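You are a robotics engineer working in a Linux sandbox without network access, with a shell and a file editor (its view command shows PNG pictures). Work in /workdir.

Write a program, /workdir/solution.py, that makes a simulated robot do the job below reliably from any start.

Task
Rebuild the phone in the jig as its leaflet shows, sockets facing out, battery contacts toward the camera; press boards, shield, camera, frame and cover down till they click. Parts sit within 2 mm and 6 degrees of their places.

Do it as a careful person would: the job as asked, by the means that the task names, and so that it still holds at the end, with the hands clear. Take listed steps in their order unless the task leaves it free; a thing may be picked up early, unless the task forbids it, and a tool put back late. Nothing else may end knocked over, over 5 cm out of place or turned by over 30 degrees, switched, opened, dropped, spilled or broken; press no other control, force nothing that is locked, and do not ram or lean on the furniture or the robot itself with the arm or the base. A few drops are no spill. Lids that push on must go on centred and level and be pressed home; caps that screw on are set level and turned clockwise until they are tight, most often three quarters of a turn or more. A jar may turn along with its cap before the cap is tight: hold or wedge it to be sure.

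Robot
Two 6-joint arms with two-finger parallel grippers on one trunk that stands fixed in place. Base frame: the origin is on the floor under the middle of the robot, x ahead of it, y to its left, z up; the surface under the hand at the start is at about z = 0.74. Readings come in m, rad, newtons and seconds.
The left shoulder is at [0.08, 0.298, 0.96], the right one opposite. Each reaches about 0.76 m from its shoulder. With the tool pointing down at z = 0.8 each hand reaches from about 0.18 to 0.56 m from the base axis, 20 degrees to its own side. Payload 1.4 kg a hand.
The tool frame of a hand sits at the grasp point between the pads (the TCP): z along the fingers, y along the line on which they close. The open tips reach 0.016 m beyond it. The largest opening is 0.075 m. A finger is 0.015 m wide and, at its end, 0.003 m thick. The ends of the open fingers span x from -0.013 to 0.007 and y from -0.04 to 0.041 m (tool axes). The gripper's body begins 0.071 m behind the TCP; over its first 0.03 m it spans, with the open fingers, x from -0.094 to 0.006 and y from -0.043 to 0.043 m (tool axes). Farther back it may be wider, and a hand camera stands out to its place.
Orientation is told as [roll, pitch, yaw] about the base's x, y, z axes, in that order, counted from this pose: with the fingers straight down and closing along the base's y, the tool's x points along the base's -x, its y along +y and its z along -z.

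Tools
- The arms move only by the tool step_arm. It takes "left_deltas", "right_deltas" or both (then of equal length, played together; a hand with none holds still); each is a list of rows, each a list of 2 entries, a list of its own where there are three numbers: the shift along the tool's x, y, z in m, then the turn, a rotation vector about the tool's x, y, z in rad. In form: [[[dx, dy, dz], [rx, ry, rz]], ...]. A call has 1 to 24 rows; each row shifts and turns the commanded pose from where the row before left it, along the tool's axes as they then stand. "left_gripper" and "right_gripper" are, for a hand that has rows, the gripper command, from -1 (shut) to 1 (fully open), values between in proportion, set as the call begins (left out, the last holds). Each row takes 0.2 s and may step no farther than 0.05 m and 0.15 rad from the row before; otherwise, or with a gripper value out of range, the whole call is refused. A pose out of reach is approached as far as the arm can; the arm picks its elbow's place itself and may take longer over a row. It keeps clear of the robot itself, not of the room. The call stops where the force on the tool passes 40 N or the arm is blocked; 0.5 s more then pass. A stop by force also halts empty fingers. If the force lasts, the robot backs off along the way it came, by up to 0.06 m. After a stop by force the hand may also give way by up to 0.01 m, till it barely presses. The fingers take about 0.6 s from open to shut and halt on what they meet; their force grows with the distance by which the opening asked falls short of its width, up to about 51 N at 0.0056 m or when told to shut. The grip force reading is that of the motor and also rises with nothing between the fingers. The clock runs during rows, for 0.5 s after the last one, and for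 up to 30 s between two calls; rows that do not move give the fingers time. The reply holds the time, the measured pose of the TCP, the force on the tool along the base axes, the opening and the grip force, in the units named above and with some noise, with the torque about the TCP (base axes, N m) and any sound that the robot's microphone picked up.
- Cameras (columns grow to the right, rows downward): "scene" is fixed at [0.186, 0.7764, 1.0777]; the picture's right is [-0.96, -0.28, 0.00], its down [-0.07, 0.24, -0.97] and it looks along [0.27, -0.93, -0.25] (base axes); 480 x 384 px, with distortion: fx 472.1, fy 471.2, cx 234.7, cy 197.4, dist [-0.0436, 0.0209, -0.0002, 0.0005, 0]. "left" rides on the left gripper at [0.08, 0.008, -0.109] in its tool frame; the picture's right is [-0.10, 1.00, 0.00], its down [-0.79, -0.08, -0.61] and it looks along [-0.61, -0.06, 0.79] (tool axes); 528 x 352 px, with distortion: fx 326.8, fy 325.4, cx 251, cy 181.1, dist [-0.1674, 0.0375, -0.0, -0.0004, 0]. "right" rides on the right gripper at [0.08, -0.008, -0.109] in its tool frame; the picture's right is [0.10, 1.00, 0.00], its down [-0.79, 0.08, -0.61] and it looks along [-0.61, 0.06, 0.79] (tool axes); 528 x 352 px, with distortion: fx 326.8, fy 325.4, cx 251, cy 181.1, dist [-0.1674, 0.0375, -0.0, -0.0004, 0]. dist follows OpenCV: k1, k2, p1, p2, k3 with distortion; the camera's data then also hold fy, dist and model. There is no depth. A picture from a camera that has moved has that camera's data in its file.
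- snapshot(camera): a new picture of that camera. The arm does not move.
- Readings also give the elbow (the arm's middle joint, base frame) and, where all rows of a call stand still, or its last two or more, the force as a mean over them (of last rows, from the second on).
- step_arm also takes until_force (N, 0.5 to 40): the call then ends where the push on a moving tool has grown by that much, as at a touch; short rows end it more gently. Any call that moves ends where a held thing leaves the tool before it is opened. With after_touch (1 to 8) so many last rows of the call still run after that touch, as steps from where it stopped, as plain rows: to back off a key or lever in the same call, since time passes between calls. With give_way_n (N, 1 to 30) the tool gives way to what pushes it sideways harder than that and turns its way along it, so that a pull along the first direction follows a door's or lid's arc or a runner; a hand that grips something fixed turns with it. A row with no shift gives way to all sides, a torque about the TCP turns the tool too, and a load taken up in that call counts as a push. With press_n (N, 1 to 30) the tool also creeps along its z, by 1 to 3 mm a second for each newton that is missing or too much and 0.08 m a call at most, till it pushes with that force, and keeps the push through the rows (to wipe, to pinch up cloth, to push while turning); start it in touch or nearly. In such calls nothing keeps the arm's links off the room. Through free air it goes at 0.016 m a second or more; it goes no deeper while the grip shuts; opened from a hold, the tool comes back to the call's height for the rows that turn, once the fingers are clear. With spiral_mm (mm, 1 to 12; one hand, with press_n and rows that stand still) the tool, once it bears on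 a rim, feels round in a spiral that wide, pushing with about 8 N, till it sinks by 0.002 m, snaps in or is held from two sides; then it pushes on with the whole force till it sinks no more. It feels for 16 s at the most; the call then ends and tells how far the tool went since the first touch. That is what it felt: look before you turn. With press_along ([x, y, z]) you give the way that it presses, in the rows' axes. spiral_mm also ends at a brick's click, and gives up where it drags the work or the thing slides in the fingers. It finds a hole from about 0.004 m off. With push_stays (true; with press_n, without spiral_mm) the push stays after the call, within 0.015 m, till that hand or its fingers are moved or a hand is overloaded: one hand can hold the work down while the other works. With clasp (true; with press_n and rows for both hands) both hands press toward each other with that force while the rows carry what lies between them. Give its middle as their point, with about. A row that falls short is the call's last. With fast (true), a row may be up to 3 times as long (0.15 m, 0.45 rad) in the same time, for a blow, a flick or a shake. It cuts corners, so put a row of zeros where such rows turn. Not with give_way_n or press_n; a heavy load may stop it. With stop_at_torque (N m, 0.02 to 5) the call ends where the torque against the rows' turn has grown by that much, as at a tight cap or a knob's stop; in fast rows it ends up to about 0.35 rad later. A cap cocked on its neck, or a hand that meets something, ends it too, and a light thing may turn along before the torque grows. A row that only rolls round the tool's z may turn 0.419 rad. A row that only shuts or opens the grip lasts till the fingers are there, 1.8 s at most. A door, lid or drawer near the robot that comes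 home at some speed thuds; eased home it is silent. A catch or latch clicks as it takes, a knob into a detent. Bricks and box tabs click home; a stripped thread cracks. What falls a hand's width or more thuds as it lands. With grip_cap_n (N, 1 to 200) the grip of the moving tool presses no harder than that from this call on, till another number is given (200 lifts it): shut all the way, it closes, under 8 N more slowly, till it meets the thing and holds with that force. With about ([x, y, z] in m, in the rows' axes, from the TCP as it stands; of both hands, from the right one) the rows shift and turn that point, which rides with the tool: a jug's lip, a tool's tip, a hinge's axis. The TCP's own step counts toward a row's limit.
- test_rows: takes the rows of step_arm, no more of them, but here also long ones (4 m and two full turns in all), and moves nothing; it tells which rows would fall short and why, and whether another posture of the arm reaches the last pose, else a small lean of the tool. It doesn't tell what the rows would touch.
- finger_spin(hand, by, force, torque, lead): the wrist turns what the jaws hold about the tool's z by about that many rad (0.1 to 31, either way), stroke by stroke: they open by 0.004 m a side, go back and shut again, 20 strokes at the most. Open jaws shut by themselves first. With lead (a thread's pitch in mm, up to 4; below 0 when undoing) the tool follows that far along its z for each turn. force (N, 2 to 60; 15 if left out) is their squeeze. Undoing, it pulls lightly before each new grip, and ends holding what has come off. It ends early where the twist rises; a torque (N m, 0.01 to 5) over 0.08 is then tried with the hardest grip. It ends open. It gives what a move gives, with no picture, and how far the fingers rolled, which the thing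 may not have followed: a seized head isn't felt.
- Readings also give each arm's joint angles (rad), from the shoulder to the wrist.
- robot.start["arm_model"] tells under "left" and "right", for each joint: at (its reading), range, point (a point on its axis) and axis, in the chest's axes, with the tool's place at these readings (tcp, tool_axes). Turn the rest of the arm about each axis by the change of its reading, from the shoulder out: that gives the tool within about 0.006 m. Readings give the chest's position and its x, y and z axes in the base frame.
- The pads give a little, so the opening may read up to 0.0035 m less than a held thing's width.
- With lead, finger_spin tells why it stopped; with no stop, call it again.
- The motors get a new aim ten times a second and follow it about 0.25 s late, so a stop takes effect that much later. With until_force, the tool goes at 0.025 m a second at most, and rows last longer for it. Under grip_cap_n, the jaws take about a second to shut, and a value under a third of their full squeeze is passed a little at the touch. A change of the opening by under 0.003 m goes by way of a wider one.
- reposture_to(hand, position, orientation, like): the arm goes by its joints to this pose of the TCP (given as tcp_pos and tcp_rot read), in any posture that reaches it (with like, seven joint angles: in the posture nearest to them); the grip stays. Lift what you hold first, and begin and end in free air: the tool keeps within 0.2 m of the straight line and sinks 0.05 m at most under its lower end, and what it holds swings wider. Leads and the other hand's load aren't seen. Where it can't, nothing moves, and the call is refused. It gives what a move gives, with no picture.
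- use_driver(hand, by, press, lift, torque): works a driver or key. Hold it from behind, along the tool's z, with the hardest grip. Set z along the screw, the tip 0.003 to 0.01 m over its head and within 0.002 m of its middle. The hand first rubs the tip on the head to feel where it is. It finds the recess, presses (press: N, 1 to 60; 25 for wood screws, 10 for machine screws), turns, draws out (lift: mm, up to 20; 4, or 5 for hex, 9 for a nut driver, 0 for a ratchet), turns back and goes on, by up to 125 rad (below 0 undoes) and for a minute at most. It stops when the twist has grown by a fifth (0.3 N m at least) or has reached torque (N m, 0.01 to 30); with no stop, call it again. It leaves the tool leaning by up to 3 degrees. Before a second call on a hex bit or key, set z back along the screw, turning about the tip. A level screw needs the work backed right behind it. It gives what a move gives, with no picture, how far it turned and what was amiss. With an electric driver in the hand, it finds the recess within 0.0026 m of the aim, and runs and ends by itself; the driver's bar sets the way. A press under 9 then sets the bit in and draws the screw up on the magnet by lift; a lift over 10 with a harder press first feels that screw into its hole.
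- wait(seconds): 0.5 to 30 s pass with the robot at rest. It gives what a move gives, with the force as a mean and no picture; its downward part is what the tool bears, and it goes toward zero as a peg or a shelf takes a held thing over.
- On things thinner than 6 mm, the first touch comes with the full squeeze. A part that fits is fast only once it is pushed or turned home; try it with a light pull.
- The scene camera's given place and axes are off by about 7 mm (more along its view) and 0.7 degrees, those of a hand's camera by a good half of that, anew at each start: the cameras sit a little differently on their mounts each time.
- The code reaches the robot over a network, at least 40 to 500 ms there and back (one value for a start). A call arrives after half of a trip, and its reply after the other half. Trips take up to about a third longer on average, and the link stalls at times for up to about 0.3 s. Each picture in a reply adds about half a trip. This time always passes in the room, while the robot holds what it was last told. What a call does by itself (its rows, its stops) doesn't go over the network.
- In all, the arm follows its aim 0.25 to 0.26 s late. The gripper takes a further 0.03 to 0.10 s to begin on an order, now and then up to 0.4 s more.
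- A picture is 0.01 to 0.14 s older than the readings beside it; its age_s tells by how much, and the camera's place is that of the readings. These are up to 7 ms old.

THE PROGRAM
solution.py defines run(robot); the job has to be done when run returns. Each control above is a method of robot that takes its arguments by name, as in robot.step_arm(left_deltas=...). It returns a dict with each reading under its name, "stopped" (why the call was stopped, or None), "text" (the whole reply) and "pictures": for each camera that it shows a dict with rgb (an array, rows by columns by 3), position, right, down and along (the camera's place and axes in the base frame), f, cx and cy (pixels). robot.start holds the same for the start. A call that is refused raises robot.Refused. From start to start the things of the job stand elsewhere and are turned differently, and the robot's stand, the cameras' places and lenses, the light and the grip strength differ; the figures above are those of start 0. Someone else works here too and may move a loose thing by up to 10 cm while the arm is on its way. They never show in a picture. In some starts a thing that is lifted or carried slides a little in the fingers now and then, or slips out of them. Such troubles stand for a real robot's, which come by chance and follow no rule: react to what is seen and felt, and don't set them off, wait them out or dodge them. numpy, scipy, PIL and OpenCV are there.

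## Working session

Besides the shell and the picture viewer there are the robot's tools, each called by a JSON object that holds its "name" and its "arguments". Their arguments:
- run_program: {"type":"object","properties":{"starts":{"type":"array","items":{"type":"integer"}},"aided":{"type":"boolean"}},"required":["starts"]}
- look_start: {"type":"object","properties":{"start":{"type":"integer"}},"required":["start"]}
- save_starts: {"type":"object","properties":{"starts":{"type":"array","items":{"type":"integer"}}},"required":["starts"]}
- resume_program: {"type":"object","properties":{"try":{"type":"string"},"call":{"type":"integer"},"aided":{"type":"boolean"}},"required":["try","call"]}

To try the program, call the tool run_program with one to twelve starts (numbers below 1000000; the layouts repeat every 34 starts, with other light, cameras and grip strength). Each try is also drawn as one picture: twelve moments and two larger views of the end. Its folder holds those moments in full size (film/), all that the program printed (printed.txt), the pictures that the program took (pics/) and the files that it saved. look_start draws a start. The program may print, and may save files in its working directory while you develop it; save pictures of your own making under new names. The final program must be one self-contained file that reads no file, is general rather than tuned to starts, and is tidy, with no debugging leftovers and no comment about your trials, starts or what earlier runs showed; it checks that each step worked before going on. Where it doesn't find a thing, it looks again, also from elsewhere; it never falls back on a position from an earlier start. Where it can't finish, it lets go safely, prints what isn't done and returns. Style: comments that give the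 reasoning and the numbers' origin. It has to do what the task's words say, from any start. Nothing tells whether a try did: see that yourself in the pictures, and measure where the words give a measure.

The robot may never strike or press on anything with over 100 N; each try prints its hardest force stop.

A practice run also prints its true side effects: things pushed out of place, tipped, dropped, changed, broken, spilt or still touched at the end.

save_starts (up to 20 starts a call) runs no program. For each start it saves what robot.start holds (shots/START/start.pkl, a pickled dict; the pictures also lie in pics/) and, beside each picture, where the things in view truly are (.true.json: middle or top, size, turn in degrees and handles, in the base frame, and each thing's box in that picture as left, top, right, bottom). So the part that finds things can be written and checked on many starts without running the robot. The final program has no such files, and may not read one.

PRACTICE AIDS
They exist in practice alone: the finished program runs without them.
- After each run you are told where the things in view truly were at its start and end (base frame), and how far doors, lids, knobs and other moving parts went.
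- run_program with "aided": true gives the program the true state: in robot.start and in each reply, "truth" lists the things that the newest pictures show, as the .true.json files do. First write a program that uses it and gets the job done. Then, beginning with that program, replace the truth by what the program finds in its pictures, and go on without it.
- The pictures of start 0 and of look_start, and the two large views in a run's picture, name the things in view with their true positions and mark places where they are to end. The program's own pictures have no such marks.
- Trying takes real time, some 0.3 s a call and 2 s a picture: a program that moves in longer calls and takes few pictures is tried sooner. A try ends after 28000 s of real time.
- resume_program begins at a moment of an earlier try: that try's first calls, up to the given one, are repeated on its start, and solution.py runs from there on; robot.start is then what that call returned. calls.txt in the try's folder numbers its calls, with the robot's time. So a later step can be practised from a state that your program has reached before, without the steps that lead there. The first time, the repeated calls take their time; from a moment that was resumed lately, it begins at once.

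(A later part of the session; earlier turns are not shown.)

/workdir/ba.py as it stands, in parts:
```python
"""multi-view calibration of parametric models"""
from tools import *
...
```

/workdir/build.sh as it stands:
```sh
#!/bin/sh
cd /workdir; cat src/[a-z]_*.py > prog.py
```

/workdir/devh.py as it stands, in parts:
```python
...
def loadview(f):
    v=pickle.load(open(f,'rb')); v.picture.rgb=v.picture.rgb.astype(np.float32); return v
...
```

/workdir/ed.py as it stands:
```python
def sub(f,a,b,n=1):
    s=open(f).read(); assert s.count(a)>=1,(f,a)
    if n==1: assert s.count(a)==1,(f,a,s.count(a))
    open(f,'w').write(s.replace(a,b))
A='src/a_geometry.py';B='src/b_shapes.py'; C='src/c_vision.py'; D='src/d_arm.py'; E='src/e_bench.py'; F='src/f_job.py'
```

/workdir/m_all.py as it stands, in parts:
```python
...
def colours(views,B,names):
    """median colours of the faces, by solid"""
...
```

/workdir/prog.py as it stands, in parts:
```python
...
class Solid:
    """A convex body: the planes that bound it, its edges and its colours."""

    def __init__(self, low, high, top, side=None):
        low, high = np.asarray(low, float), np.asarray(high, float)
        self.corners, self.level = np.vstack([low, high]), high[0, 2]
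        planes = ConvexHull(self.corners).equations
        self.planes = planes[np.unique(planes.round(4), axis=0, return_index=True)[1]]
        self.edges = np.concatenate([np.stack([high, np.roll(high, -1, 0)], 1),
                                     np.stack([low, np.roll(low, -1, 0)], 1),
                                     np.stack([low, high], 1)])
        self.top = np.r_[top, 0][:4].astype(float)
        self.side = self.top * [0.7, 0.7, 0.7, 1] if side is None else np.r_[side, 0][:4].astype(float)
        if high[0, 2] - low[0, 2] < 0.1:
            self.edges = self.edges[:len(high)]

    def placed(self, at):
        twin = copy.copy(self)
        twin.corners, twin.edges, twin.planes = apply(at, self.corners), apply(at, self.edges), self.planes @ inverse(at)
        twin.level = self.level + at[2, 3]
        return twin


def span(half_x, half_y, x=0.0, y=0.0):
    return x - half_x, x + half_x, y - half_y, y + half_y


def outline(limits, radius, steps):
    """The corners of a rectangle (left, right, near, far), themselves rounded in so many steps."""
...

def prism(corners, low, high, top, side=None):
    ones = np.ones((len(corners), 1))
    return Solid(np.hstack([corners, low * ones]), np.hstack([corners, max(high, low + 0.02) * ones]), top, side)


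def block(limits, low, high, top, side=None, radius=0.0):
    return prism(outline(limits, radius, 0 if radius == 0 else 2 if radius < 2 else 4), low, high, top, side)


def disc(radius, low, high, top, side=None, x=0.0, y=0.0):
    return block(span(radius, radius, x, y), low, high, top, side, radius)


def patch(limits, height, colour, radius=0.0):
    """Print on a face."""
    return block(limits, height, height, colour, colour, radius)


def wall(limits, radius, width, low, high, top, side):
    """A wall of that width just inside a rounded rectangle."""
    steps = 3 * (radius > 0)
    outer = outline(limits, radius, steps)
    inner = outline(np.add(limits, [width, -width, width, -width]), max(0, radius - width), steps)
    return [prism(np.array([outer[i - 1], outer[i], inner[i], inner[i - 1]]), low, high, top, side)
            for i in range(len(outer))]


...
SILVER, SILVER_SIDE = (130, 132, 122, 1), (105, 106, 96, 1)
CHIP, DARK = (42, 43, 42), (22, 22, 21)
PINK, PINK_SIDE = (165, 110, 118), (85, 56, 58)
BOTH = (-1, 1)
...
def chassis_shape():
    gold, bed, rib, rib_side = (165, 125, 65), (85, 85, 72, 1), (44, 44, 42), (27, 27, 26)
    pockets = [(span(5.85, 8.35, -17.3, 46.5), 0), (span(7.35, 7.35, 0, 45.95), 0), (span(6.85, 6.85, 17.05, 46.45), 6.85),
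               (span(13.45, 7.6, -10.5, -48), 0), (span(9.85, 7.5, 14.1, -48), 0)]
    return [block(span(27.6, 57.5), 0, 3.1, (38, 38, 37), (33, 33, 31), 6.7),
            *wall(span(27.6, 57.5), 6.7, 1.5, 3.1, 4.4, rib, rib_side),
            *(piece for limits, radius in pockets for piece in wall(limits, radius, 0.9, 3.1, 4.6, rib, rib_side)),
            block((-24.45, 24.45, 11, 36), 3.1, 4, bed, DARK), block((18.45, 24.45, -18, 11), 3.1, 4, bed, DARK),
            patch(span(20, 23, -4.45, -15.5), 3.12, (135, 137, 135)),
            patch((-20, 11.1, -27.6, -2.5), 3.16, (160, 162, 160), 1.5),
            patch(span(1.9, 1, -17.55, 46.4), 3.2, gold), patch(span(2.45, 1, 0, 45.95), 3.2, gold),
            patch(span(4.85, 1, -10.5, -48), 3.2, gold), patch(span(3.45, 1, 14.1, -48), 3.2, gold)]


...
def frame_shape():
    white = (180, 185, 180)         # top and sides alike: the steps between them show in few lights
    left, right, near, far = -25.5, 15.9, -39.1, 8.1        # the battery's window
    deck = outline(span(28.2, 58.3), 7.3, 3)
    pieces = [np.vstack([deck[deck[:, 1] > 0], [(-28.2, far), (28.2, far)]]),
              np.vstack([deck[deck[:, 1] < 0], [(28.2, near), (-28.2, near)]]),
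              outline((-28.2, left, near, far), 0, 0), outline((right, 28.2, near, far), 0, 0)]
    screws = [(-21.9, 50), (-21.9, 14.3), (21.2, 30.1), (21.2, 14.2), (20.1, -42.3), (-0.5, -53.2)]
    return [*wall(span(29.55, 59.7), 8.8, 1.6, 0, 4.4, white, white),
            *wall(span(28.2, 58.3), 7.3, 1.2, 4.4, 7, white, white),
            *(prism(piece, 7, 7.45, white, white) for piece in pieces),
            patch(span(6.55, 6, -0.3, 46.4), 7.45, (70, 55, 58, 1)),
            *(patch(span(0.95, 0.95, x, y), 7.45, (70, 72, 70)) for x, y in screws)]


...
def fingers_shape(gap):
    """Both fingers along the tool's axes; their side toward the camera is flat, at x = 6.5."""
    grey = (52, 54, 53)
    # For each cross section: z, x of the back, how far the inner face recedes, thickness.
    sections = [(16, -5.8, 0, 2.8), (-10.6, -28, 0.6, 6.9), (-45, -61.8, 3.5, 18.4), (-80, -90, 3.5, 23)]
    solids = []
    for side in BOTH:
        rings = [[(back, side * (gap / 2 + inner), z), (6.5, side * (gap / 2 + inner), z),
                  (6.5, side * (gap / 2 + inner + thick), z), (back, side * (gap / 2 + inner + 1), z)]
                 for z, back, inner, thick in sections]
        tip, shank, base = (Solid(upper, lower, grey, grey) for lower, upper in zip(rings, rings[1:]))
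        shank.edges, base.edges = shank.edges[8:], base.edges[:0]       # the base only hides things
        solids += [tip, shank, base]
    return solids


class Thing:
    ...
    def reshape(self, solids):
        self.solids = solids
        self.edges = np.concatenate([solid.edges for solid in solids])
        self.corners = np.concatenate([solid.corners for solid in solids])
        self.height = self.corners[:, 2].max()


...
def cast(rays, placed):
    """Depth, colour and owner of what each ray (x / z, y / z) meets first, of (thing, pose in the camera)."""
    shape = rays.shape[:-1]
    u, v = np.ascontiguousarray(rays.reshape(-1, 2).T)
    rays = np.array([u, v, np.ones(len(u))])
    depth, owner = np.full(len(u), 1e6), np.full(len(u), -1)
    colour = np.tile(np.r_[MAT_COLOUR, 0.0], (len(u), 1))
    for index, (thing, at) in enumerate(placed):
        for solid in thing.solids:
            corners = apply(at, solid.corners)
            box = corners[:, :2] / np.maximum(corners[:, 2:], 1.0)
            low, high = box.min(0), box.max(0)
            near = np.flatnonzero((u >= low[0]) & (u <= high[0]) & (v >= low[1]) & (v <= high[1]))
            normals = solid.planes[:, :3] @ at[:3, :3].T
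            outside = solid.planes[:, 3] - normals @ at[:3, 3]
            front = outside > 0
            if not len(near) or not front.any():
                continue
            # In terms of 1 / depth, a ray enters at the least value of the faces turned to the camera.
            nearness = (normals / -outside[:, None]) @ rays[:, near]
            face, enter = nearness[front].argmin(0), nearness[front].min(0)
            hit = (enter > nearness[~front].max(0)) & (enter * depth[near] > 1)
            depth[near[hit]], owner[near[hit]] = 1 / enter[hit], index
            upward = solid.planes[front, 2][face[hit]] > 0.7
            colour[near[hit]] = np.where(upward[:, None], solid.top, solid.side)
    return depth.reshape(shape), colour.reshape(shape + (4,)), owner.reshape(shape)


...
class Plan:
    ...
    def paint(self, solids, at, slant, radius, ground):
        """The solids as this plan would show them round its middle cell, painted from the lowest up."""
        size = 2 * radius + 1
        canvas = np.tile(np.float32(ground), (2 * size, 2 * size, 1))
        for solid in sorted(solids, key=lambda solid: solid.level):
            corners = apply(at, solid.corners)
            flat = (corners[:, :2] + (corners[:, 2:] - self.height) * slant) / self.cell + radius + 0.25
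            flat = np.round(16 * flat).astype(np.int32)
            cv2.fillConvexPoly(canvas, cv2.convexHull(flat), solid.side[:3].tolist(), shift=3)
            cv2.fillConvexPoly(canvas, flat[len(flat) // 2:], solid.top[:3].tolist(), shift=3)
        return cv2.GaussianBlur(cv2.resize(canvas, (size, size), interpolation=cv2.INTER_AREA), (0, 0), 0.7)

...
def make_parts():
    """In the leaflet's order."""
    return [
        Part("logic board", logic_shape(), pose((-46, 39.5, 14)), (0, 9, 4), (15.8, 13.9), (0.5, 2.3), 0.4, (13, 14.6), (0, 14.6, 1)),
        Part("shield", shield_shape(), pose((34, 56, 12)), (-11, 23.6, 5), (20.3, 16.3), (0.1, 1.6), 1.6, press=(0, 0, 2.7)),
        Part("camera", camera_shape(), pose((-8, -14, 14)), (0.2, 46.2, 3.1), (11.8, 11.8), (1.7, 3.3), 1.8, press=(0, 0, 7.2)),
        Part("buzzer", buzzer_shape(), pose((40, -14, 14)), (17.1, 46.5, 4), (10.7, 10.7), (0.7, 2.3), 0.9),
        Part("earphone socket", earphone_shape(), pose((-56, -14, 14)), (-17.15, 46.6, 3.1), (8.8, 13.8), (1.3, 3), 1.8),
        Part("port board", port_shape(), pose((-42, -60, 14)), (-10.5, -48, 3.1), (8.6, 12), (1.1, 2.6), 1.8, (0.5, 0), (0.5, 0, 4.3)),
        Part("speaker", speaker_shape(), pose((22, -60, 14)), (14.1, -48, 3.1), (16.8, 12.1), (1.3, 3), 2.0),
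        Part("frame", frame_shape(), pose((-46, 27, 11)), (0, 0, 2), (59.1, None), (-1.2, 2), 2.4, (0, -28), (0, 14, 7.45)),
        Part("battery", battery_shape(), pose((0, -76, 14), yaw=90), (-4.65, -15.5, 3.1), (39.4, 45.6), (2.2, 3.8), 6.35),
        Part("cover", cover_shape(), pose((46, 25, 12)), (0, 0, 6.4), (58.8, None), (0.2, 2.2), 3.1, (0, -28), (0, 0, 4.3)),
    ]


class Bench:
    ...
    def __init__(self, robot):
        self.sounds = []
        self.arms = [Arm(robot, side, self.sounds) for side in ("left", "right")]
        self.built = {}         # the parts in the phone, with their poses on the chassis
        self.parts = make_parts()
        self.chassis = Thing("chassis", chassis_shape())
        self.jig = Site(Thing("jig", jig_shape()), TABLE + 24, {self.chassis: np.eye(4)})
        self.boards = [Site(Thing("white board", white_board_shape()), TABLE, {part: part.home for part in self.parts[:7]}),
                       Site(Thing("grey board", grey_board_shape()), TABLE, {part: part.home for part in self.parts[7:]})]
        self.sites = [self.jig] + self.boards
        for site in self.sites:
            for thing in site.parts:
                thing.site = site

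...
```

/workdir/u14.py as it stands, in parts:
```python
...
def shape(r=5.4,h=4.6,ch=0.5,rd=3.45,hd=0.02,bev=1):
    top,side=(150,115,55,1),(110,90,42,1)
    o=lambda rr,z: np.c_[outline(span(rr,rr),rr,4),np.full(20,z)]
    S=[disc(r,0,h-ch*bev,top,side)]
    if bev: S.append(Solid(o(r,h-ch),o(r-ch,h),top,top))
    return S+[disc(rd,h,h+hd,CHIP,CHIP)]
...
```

View /workdir/v/m.png

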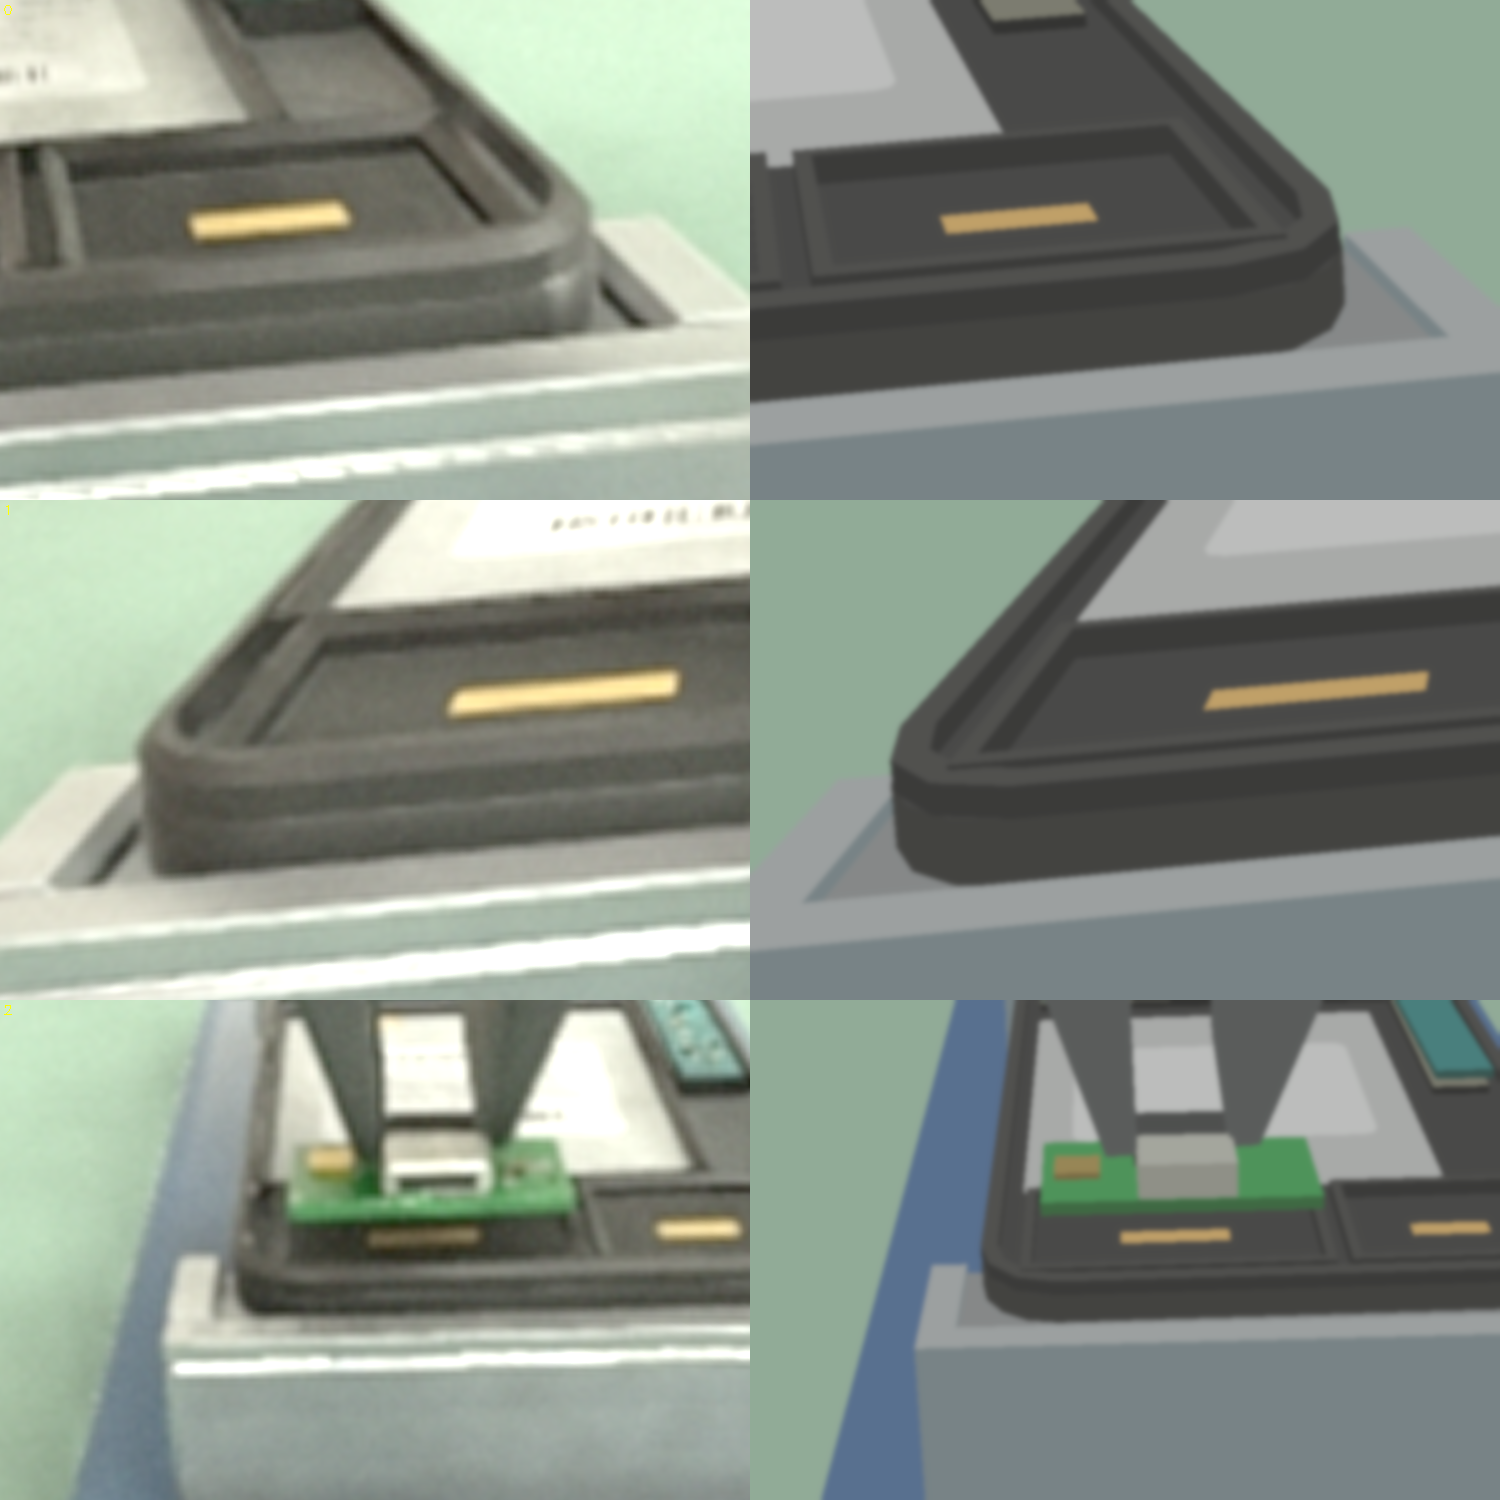

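```bash
cd /workdir; cp -r src old/src_039; cp prog.py old/prog_038.py; python3 - <<'E'
from ed import *
sub(B,'''    """A convex body: the planes that bound it, its edges and its colours."""

    def __init__(self, low, high, top, side=None):
        low, high = np.asarray(low, float), np.asarray(high, float)
        self.corners, self.level = np.vstack([low, high]), high[0, 2]
        planes = ConvexHull(self.corners).equations
        self.planes = planes[np.unique(planes.round(4), axis=0, return_index=True)[1]]
        self.edges = np.concatenate([np.stack([high, np.roll(high, -1, 0)], 1),
                                     np.stack([low, np.roll(low, -1, 0)], 1),
                                     np.stack([low, high], 1)])
        self.top = np.r_[top, 0][:4].astype(float)
        self.side = self.top * [0.7, 0.7, 0.7, 1] if side is None else np.r_[side, 0][:4].astype(float)
        if high[0, 2] - low[0, 2] < 0.1:
            self.edges = self.edges[:len(high)]
''','''    """A convex body, from rings of corners that are listed upward: the planes that bound it, its edges and its colours."""

    def __init__(self, rings, top, side=None):
        rings = np.asarray(rings, float)
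        self.corners, self.count, self.level = rings.reshape(-1, 3), rings.shape[1], rings[-1, 0, 2]
        planes = ConvexHull(self.corners).equations
        self.planes = planes[np.unique(planes.round(4), axis=0, return_index=True)[1]]
        self.edges = np.concatenate([*np.stack([rings, np.roll(rings, -1, 1)], 2)[::-1], *np.stack([rings[:-1], rings[1:]], 2)])
        self.top = np.r_[top, 0][:4].astype(float)
        self.side = self.top * [0.7, 0.7, 0.7, 1] if side is None else np.r_[side, 0][:4].astype(float)
        if self.level - rings[0, 0, 2] < 0.1:
            self.edges = self.edges[:self.count]
''')
sub(B,'''def prism(corners, low, high, top, side=None):
    ones = np.ones((len(corners), 1))
    return Solid(np.hstack([corners, low * ones]), np.hstack([corners, max(high, low + 0.02) * ones]), top, side)
''','''def ring(corners, height):
    return np.c_[corners, np.full(len(corners), height)]


def prism(corners, low, high, top, side=None):
    return Solid([ring(corners, low), ring(corners, max(high, low + 0.004))], top, side)
''')
sub(B,'''def wall(limits, radius, width, low, high, top, side):
    """A wall of that width just inside a rounded rectangle."""
    steps = 3 * (radius > 0)
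    outer = outline(limits, radius, steps)
    inner = outline(np.add(limits, [width, -width, width, -width]), max(0, radius - width), steps)
    return [prism(np.array([outer[i - 1], outer[i], inner[i], inner[i - 1]]), low, high, top, side)
            for i in range(len(outer))]
''','''def wall(limits, radius, profile, top, side):
    """A wall just inside a rounded rectangle. Its profile lists its height and its width there, from the foot up."""
    def inset(width):
        return outline(np.add(limits, [width, -width, width, -width]), max(0, radius - width), 3 * (radius > 0))

    outer = inset(0)
    return [Solid([ring([outer[i - 1], outer[i], *inset(width)[[i, i - 1]]], height) for height, width in profile], top, side)
            for i in range(len(outer))]
''')
sub(B,"*wall(span(27.6, 57.5), 6.7, 1.5, 3.1, 4.4, rib, rib_side)","*wall(span(27.6, 57.5), 6.7, [(3.1, 1.5), (4.4, 1.5)], rib, rib_side)")
sub(B,"wall(limits, radius, 0.9, 3.1, 4.6, rib, rib_side)","wall(limits, radius, [(3.1, 0.9), (4.6, 0.9)], rib, rib_side)")
sub(B,"8.8, 1.6, 0, 4.4, white","8.8, [(0, 1.6), (4.4, 1.6)], white")
sub(B,"7.3, 1.2, 4.4, 7, white","7.3, [(4.4, 1.2), (7, 1.2)], white")
sub(B,"(Solid(upper, lower, grey, grey) for lower, upper in zip(rings, rings[1:]))","(Solid([upper, lower], grey, grey) for lower, upper in zip(rings, rings[1:]))")
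sub(C,"flat[len(flat) // 2:]","flat[-solid.count:]")
sub(C,"solid.planes[front, 2][face[hit]] > 0.7","solid.planes[front, 2][face[hit]] > 0.4")
E
./build.sh
cat > pm.py <<'E'
"""parametric models"""
from prog import *
import prog as S
def jig(P):
    blue, steel, steel_side = (50, 72, 105), (120, 125, 125, 1), (80, 92, 95)
    h=P('base_h',-16.9); t=P('bed_z',0.0,0.2); lip=P('lip',1.8)
    bx,by0,by1=P('bx',31.9),P('by0',48.4),P('by1',62.0); w=P('w',3.1)
    solids = [block(span(P('hx',41.8), P('hy',79.7)), -24, h, blue, (32, 50, 70), P('r',5.6)), block(span(P('px',22), by0+0.1), h, 0, blue, blue)]
    sx,sy,sz=P('sx',36),P('sy',74),P('sz',-15.3)
    solids += [disc(P('sr',3), sz, sz, (130, 132, 130), x=sx * i, y=sy * j) for i in BOTH for j in BOTH]
    for j in BOTH:
        solids += [block(span(bx, (by1-by0)/2, y=(by0+by1)/2 * j), h, t, (95, 98, 98), steel_side),
                   block(span(bx, w/2, y=(by1-w/2) * j), t, lip, steel, steel_side)]
        solids += [block(span(w/2, (by1-w-by0)/2, (bx-w/2) * i, (by1-w+by0)/2 * j), t, lip, steel, steel_side) for i in BOTH]
    return solids
def chassis(P):
    gold, bed, rib, rib_side = (165, 125, 65), (85, 85, 72, 1), (44, 44, 42), (27, 27, 26)
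    F=P('floor',2.6,0.5); w=P('pw',0.9,0.3); h1=P('ph1',0.7,0.3); h2=P('ph2',1.6,0.3); prof=[(F,w),(F+h1,w),(F+h2,0.1)]
    ey=P('ear_y',46.5); ex=P('ear_x',-17.3); cy=P('cam_y',45.95); cx=P('cam_x',0); ny=P('port_y',-48); px=P('port_x',-10.5); sx=P('spk_x',14.1)
    cr=P('cam_h',7.35); br=P('buz_r',6.85); nh=P('port_hy',7.55)
    pockets = [(span(P('ear_hx',5.85), P('ear_hy',8.35), ex, ey), 0), (span(cr, cr, cx, cy), 0), (span(br, br, P('buz_x',17.05), P('buz_y',46.45)), br),
               (span(P('port_hx',13.45), nh, px, ny), 0), (span(P('spk_hx',9.85), nh, sx, ny), 0),
               (span(P('bay_hx',21.1), P('bay_hy',24.1), P('bay_x',-4.45), P('bay_y',-15.5)),0)]
    out=span(P('hx',27.6,0.1), P('hy',57.5,0.1)); R=P('r',6.7); ow=P('ow',1.3,0.3); B=P('bed_z',4.5,0.5); bx=P('bed_x',24.45); by=P('bed_y0',11); gz=F+P('gold_z',0.1,0.2); gw=P('gold_w',1,0.3)
    bay=pockets[-1][0]
    return [block(out, 0, F, (38, 38, 37), (33, 33, 31), R),
            *wall(out, R, [(F,ow),(P('wall',5.3),ow)], rib, rib_side),
            *(piece for limits, radius in pockets for piece in wall(limits, radius, prof, rib, rib_side)),
            block((-bx, bx, by, P('bed_y1',36)), F, B, bed, DARK), block((P('bed_x0',18.45), bx, P('bed_y2',-18), by), F, B, bed, DARK),
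            patch(np.add(bay,np.array([1,-1,1,-1])*P('plate_in',1.0,0.3)), F+0.02, (135, 137, 135)),
            patch(span(P('lab_hx',15.55),P('lab_hy',12.55),P('lab_x',-4.45),P('lab_y',-15.05)), F+0.06, (160, 162, 160), 1.5),
            patch(span(P('g_ear',1.9), gw, ex, ey), gz, gold), patch(span(P('g_cam',2.45), gw, cx, cy), gz, gold),
            patch(span(P('g_port',4.85), gw, px, ny), gz, gold), patch(span(P('g_spk',3.45), gw, sx, ny), gz, gold)]
def white(P):
    posts = [(2.7, 4.5, -56, -14), (3.2, 3.4, 40, -14), (5.6, 4, 22, -60), (6.1, 4.6, 34, 56),
             (3.7, 3.9, -8, -14), (8.2, 3.9, -42, -60), (17, 8.3, -46, 54), (1.8, 5.8, -24.6, 28.8)]
    h=P('h',5.6); a=P('half',84.5,0.3)
    return [block(span(a,a), 0, h, (165, 165, 162), (95, 98, 92), P('r',5.6)),
            *(block(span(P(f'p{i}hx',p[0]),P(f'p{i}hy',p[1]),P(f'p{i}x',p[2],0 if i<6 else 1),P(f'p{i}y',p[3],0 if i<6 else 1)), h, P('top12',12,0.2) if p[2] == 34 else P('top14',14,0.2), PINK, PINK_SIDE) for i,p in enumerate(posts))]
def grey(P):
    h=P('h',5.3)
    return [block(span(P('hx',84.8,0.3), P('hy',99.9,0.3)), 0, h, (105, 108, 112, 1), (70, 72, 75, 1), P('r',5.7)),
            block(span(P('phx',15.1), P('phy',12), 0, -76), h, 14, PINK, PINK_SIDE)]
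def logic(P):
    teal, teal_side, fence = (38, 88, 86), (25, 48, 44), (150, 150, 143, 1)
    hx,hy,y0,t=P('hx',24.55,0.3),P('hy',27.1,0.3),P('y0',1.9),P('t',1,0.3); fy=P('fy',14.6); fx=P('fx',-11); fh=P('fh',2.6); fa,fb=P('fhx',8.6),P('fhy',6.5); fw=P('fw',1)
    return [block((-hx, hx, y0, hy), 0, t, teal, teal_side), block((P('x0',18.4), hx, -hy, y0), 0, t, teal, teal_side),
            block(span(P('chx',7.9), P('chy',6.95), P('cx',13), P('cy',14.6)), t, P('ch',3.6), SILVER, SILVER_SIDE),
            block(span(fa, fb, fx, fy), t, fh, fence, fence), patch(span(fa-fw, fb-fw, fx, fy), fh, (38, 44, 46))]
def shield(P):
    h=P('h',2.7)
    return [block(span(P('hx',10.15,.3), P('hy',8.15,.3)), 0, h, (155, 157, 145, 1), SILVER_SIDE),
            *(patch(span(0.4, 0.4, P('dx',3.5) * i, P('dy',-4.4)), h, CHIP) for i in range(-2, 3))]
def buzzer(P):
    h=P('h',4.5)
    return [disc(P('r',5.3,.3), 0, h, (150, 115, 55, 1), (110, 90, 42, 1)), disc(P('r2',3.65), h, h, CHIP, CHIP)]
def ear(P):
    h=P('h',4.8)
    return [block(span(P('hx',4.4,.3), P('hy',6.9,.3)), 0, h, (42, 76, 125), (33, 50, 80)), patch(span(P('a',3.3), P('b',1.6), P('x',-0.3), P('y',-3.4)), h, (125, 105, 60, 1))]
def camera(P):
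    a,h,H=P('half',5.9,.3),P('h',5.25),P('H',7.2)
    return [block(span(a,a), 0, h, SILVER, SILVER_SIDE), disc(P('r',4.35), h, H, (45, 45, 48), (28, 28, 28)), disc(P('r2',2.2), H, H, (40, 62, 90))]
def speaker(P):
    h=P('h',4.6)
    return [block(span(P('hx',8.4,.3), P('hy',6.05,.3)), 0, h, (50, 52, 50), (34, 36, 34)),
            patch(span(P('a',7.35), P('b',5.1)), h+.02, (115, 117, 113, 1), 2.6), patch(span(P('c',5.55), P('d',3.35)), h+.06, (55, 57, 58), 1.9)]
def port(P):
    t=P('t',1.2,.3)
    return [block(span(P('hx',12,.3), P('hy',6.15,.3)), 0, t, (42, 110, 52), (30, 66, 33)),
            block(span(P('sa',4.2), P('sb',3.05), P('sx',0.5), P('sy',-2.9)), t, P('sh',4.35), SILVER, SILVER_SIDE),
            block(span(P('ca',4.4), P('cb',2.65), P('cx',0.5), P('cy',3.4)), t, P('ch',4), CHIP, DARK), block(span(P('ga',2), P('gb',1.8), P('gx',-8.9),P('gy',0)), t, P('gh',1.8), (115, 95, 48))]
def frame(P):
    white = (180, 185, 180)
    left, right, near, far = P('l',-25.5), P('rr',15.9), P('n',-39.1), P('f',8.1)
    a,b,R=P('dx',28.2),P('dy',58.3),P('dr',7.3); s=P('step',4.4); H=P('H',7.45); u=H-P('deck',0.45,0.3)
    deck = outline(span(a,b), R, 3)
    pieces = [np.vstack([deck[deck[:, 1] > 0], [(-a, far), (a, far)]]),
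              np.vstack([deck[deck[:, 1] < 0], [(a, near), (-a, near)]]),
              outline((-a, left, near, far), 0, 0), outline((right, a, near, far), 0, 0)]
    screws = [(-21.9, 50), (-21.9, 14.3), (21.2, 30.1), (21.2, 14.2), (20.1, -42.3), (-0.5, -53.2)]
    return [*wall(span(P('hx',29.55,.3), P('hy',59.7,.3)), P('r',8.8), [(0, 1.6), (s, 1.6)], white, white),
            *wall(span(a,b), R, [(s, 1.2), (u, 1.2)], white, white),
            *(prism(piece, u, H, white, white) for piece in pieces),
            patch(span(P('ca',6.55), P('cb',6), P('cx',-0.3), P('cy',46.4)), H, (70, 55, 58, 1)),
            *(patch(span(0.95, 0.95, P(f's{i}x',x), P(f's{i}y',y)), H, (70, 72, 70)) for i,(x, y) in enumerate(screws))]
def battery(P):
    yellow = (135, 140, 40); h=P('h',5.9)
    return [block(span(P('hx',19.7,.3), P('hy',22.8,.3)), 0, h, (42, 42, 38), (30, 33, 30), 0.85),
            patch((-P('a',18.6), P('a',18.6), P('b',-22.2), P('c',-17.3)), h, yellow), patch((-P('d',11.5), P('d',11.5), P('e',-2.1), P('f',6.1)), h, yellow),
            patch((P('g',-17.1), P('i',-5.9), P('j',19), P('k',22.6)), h, (140, 112, 60))]
def cover(P):
    red = (140, 45, 45); h=P('h',4.3); a=P('a',5.35)
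    return [block(span(P('hx',29.4,.3), P('hy',59.55,.3)), 0, h, red, red, P('r',9)),
            patch(span(a,a, P('x',0.1), P('y',46.5)), h, (40, 36, 36, 1), 4), disc(P('fr',1.8), h, h, (190, 185, 165), x=P('fx',11.15), y=P('fy',46.7))]
MODELS={'jig':jig,'chassis':chassis,'white board':white,'grey board':grey,'logic board':logic,'shield':shield,'camera':camera,'buzzer':buzzer,'earphone socket':ear,'port board':port,'speaker':speaker,'frame':frame,'battery':battery,'cover':cover}
E
for r in 025 030 033 034 036 037 038; do python3 - <<E
import glob,pickle
from devh import *
fs=sorted(glob.glob('runs/$r*/z/*.pkl'))
v=loadview(fs[len(fs)//2]); print('$r',len(fs),[t.name for t in v.traced],[t.name for t in v.others],sorted(vars(v)))
E
done; grep -h 'INSPECT\|=====' runs/025*/printed.txt | cut -c1-100
```

```text
025 155 ['jig', 'chassis', 'fingers', 'speaker'] [] ['camera', 'covariance', 'first_camera', 'first_poses', 'found', 'merit', 'others', 'picture', 'pivot', 'placed', 'poses', 'roots', 'sought', 'traced', 'unknowns']
030 89 ['jig', 'chassis', 'buzzer', 'fingers'] [] ['camera', 'covariance', 'first_camera', 'first_poses', 'found', 'merit', 'others', 'picture', 'pivot', 'placed', 'poses', 'roots', 'sought', 'traced', 'unknowns']
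033 40 ['white board', 'logic board', 'shield', 'camera', 'earphone socket', 'port board', 'speaker', 'fingers'] [] ['camera', 'covariance', 'first_camera', 'first_poses', 'found', 'merit', 'others', 'picture', 'pivot', 'placed', 'poses', 'roots', 'sought', 'traced', 'unknowns']
034 148 ['jig', 'chassis', 'fingers', 'speaker'] [] ['camera', 'covariance', 'first_camera', 'first_poses', 'found', 'merit', 'others', 'picture', 'pivot', 'placed', 'poses', 'roots', 'sought', 'traced', 'unknowns']
036 36 ['jig', 'chassis', 'fingers', 'buzzer'] [] ['camera', 'covariance', 'first_camera', 'first_poses', 'found', 'merit', 'others', 'picture', 'pivot', 'placed', 'poses', 'roots', 'sought', 'traced', 'unknowns']
037 34 ['jig', 'chassis', 'buzzer', 'fingers', 'speaker'] [] ['camera', 'covariance', 'first_camera', 'first_poses', 'found', 'merit', 'others', 'picture', 'pivot', 'placed', 'poses', 'roots', 'sought', 'traced', 'unknowns']
038 199 ['jig', 'chassis', 'fingers', 'earphone socket'] [] ['camera', 'covariance', 'first_camera', 'first_poses', 'found', 'merit', 'others', 'picture', 'pivot', 'placed', 'poses', 'roots', 'sought', 'traced', 'unknowns']
===== logic board
INSPECT[61] logic board [ 0.1  0.1  0.5 -0.4  0.2  0.1] sd [0.1 0.2 0.2 0.2 0.2 0.2] True
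===== shield
INSPECT[116] shield [ 0.1  0.3  0.1  0.7 -0.6 -0.7] sd [0.2 0.3 0.3 0.6 0.7 0.7] True
===== camera
INSPECT[158] camera [ 0.2  0.5 -0.1 -0.2 -0.1  0.9] sd [0.2 0.3 0.2 1.2 1.2 1.5] True
===== buzzer
INSPECT[245] buzzer [-0.1  0.5  0.1 -0.1  0.4 -0.8] sd [0.2 0.3 0.3 0.9 0.9 7.6] False
===== earphone socket
INSPECT[286] earphone socket [ 0.4  0.   0.5 -1.7 -3.1 -1.1] sd [0.3 0.3 0.3 1.2 2.5 2. ] False
===== port board
INSPECT[336] port board [-0.   0.9  0.1  6.9  0.6  1.1] sd [0.2 0.2 0.4 1.3 1.  0.6] True
===== speaker
INSPECT[382] speaker [-0.1  1.4  0.9  5.8  0.2 -1.3] sd [0.2 0.2 0.3 1.  1.1 0.9] False
INSPECT[410] speaker [-0.2 -0.2 -0.  -1.5  1.   0.2] sd [0.2 0.2 0.3 0.8 1.  1. ] False
===== frame
INSPECT[494] frame [ 0.   0.4 -1.1 -0.3 -0.1 -0.2] sd [0.1 0.1 0.2 0.1 0.2 0.1] True
===== battery
INSPECT[590] battery [-0.1 -0.3  0.7  0.8  0.4  0.1] sd [0.2 0.2 0.2 0.2 0.4 0.2] False
===== cover
INSPECT[673] cover [-0.7  0.7 -0.2 -1.2 -0.7  1.8] sd [0.1 0.1 0.2 0.1 0.2 0.1] True
```

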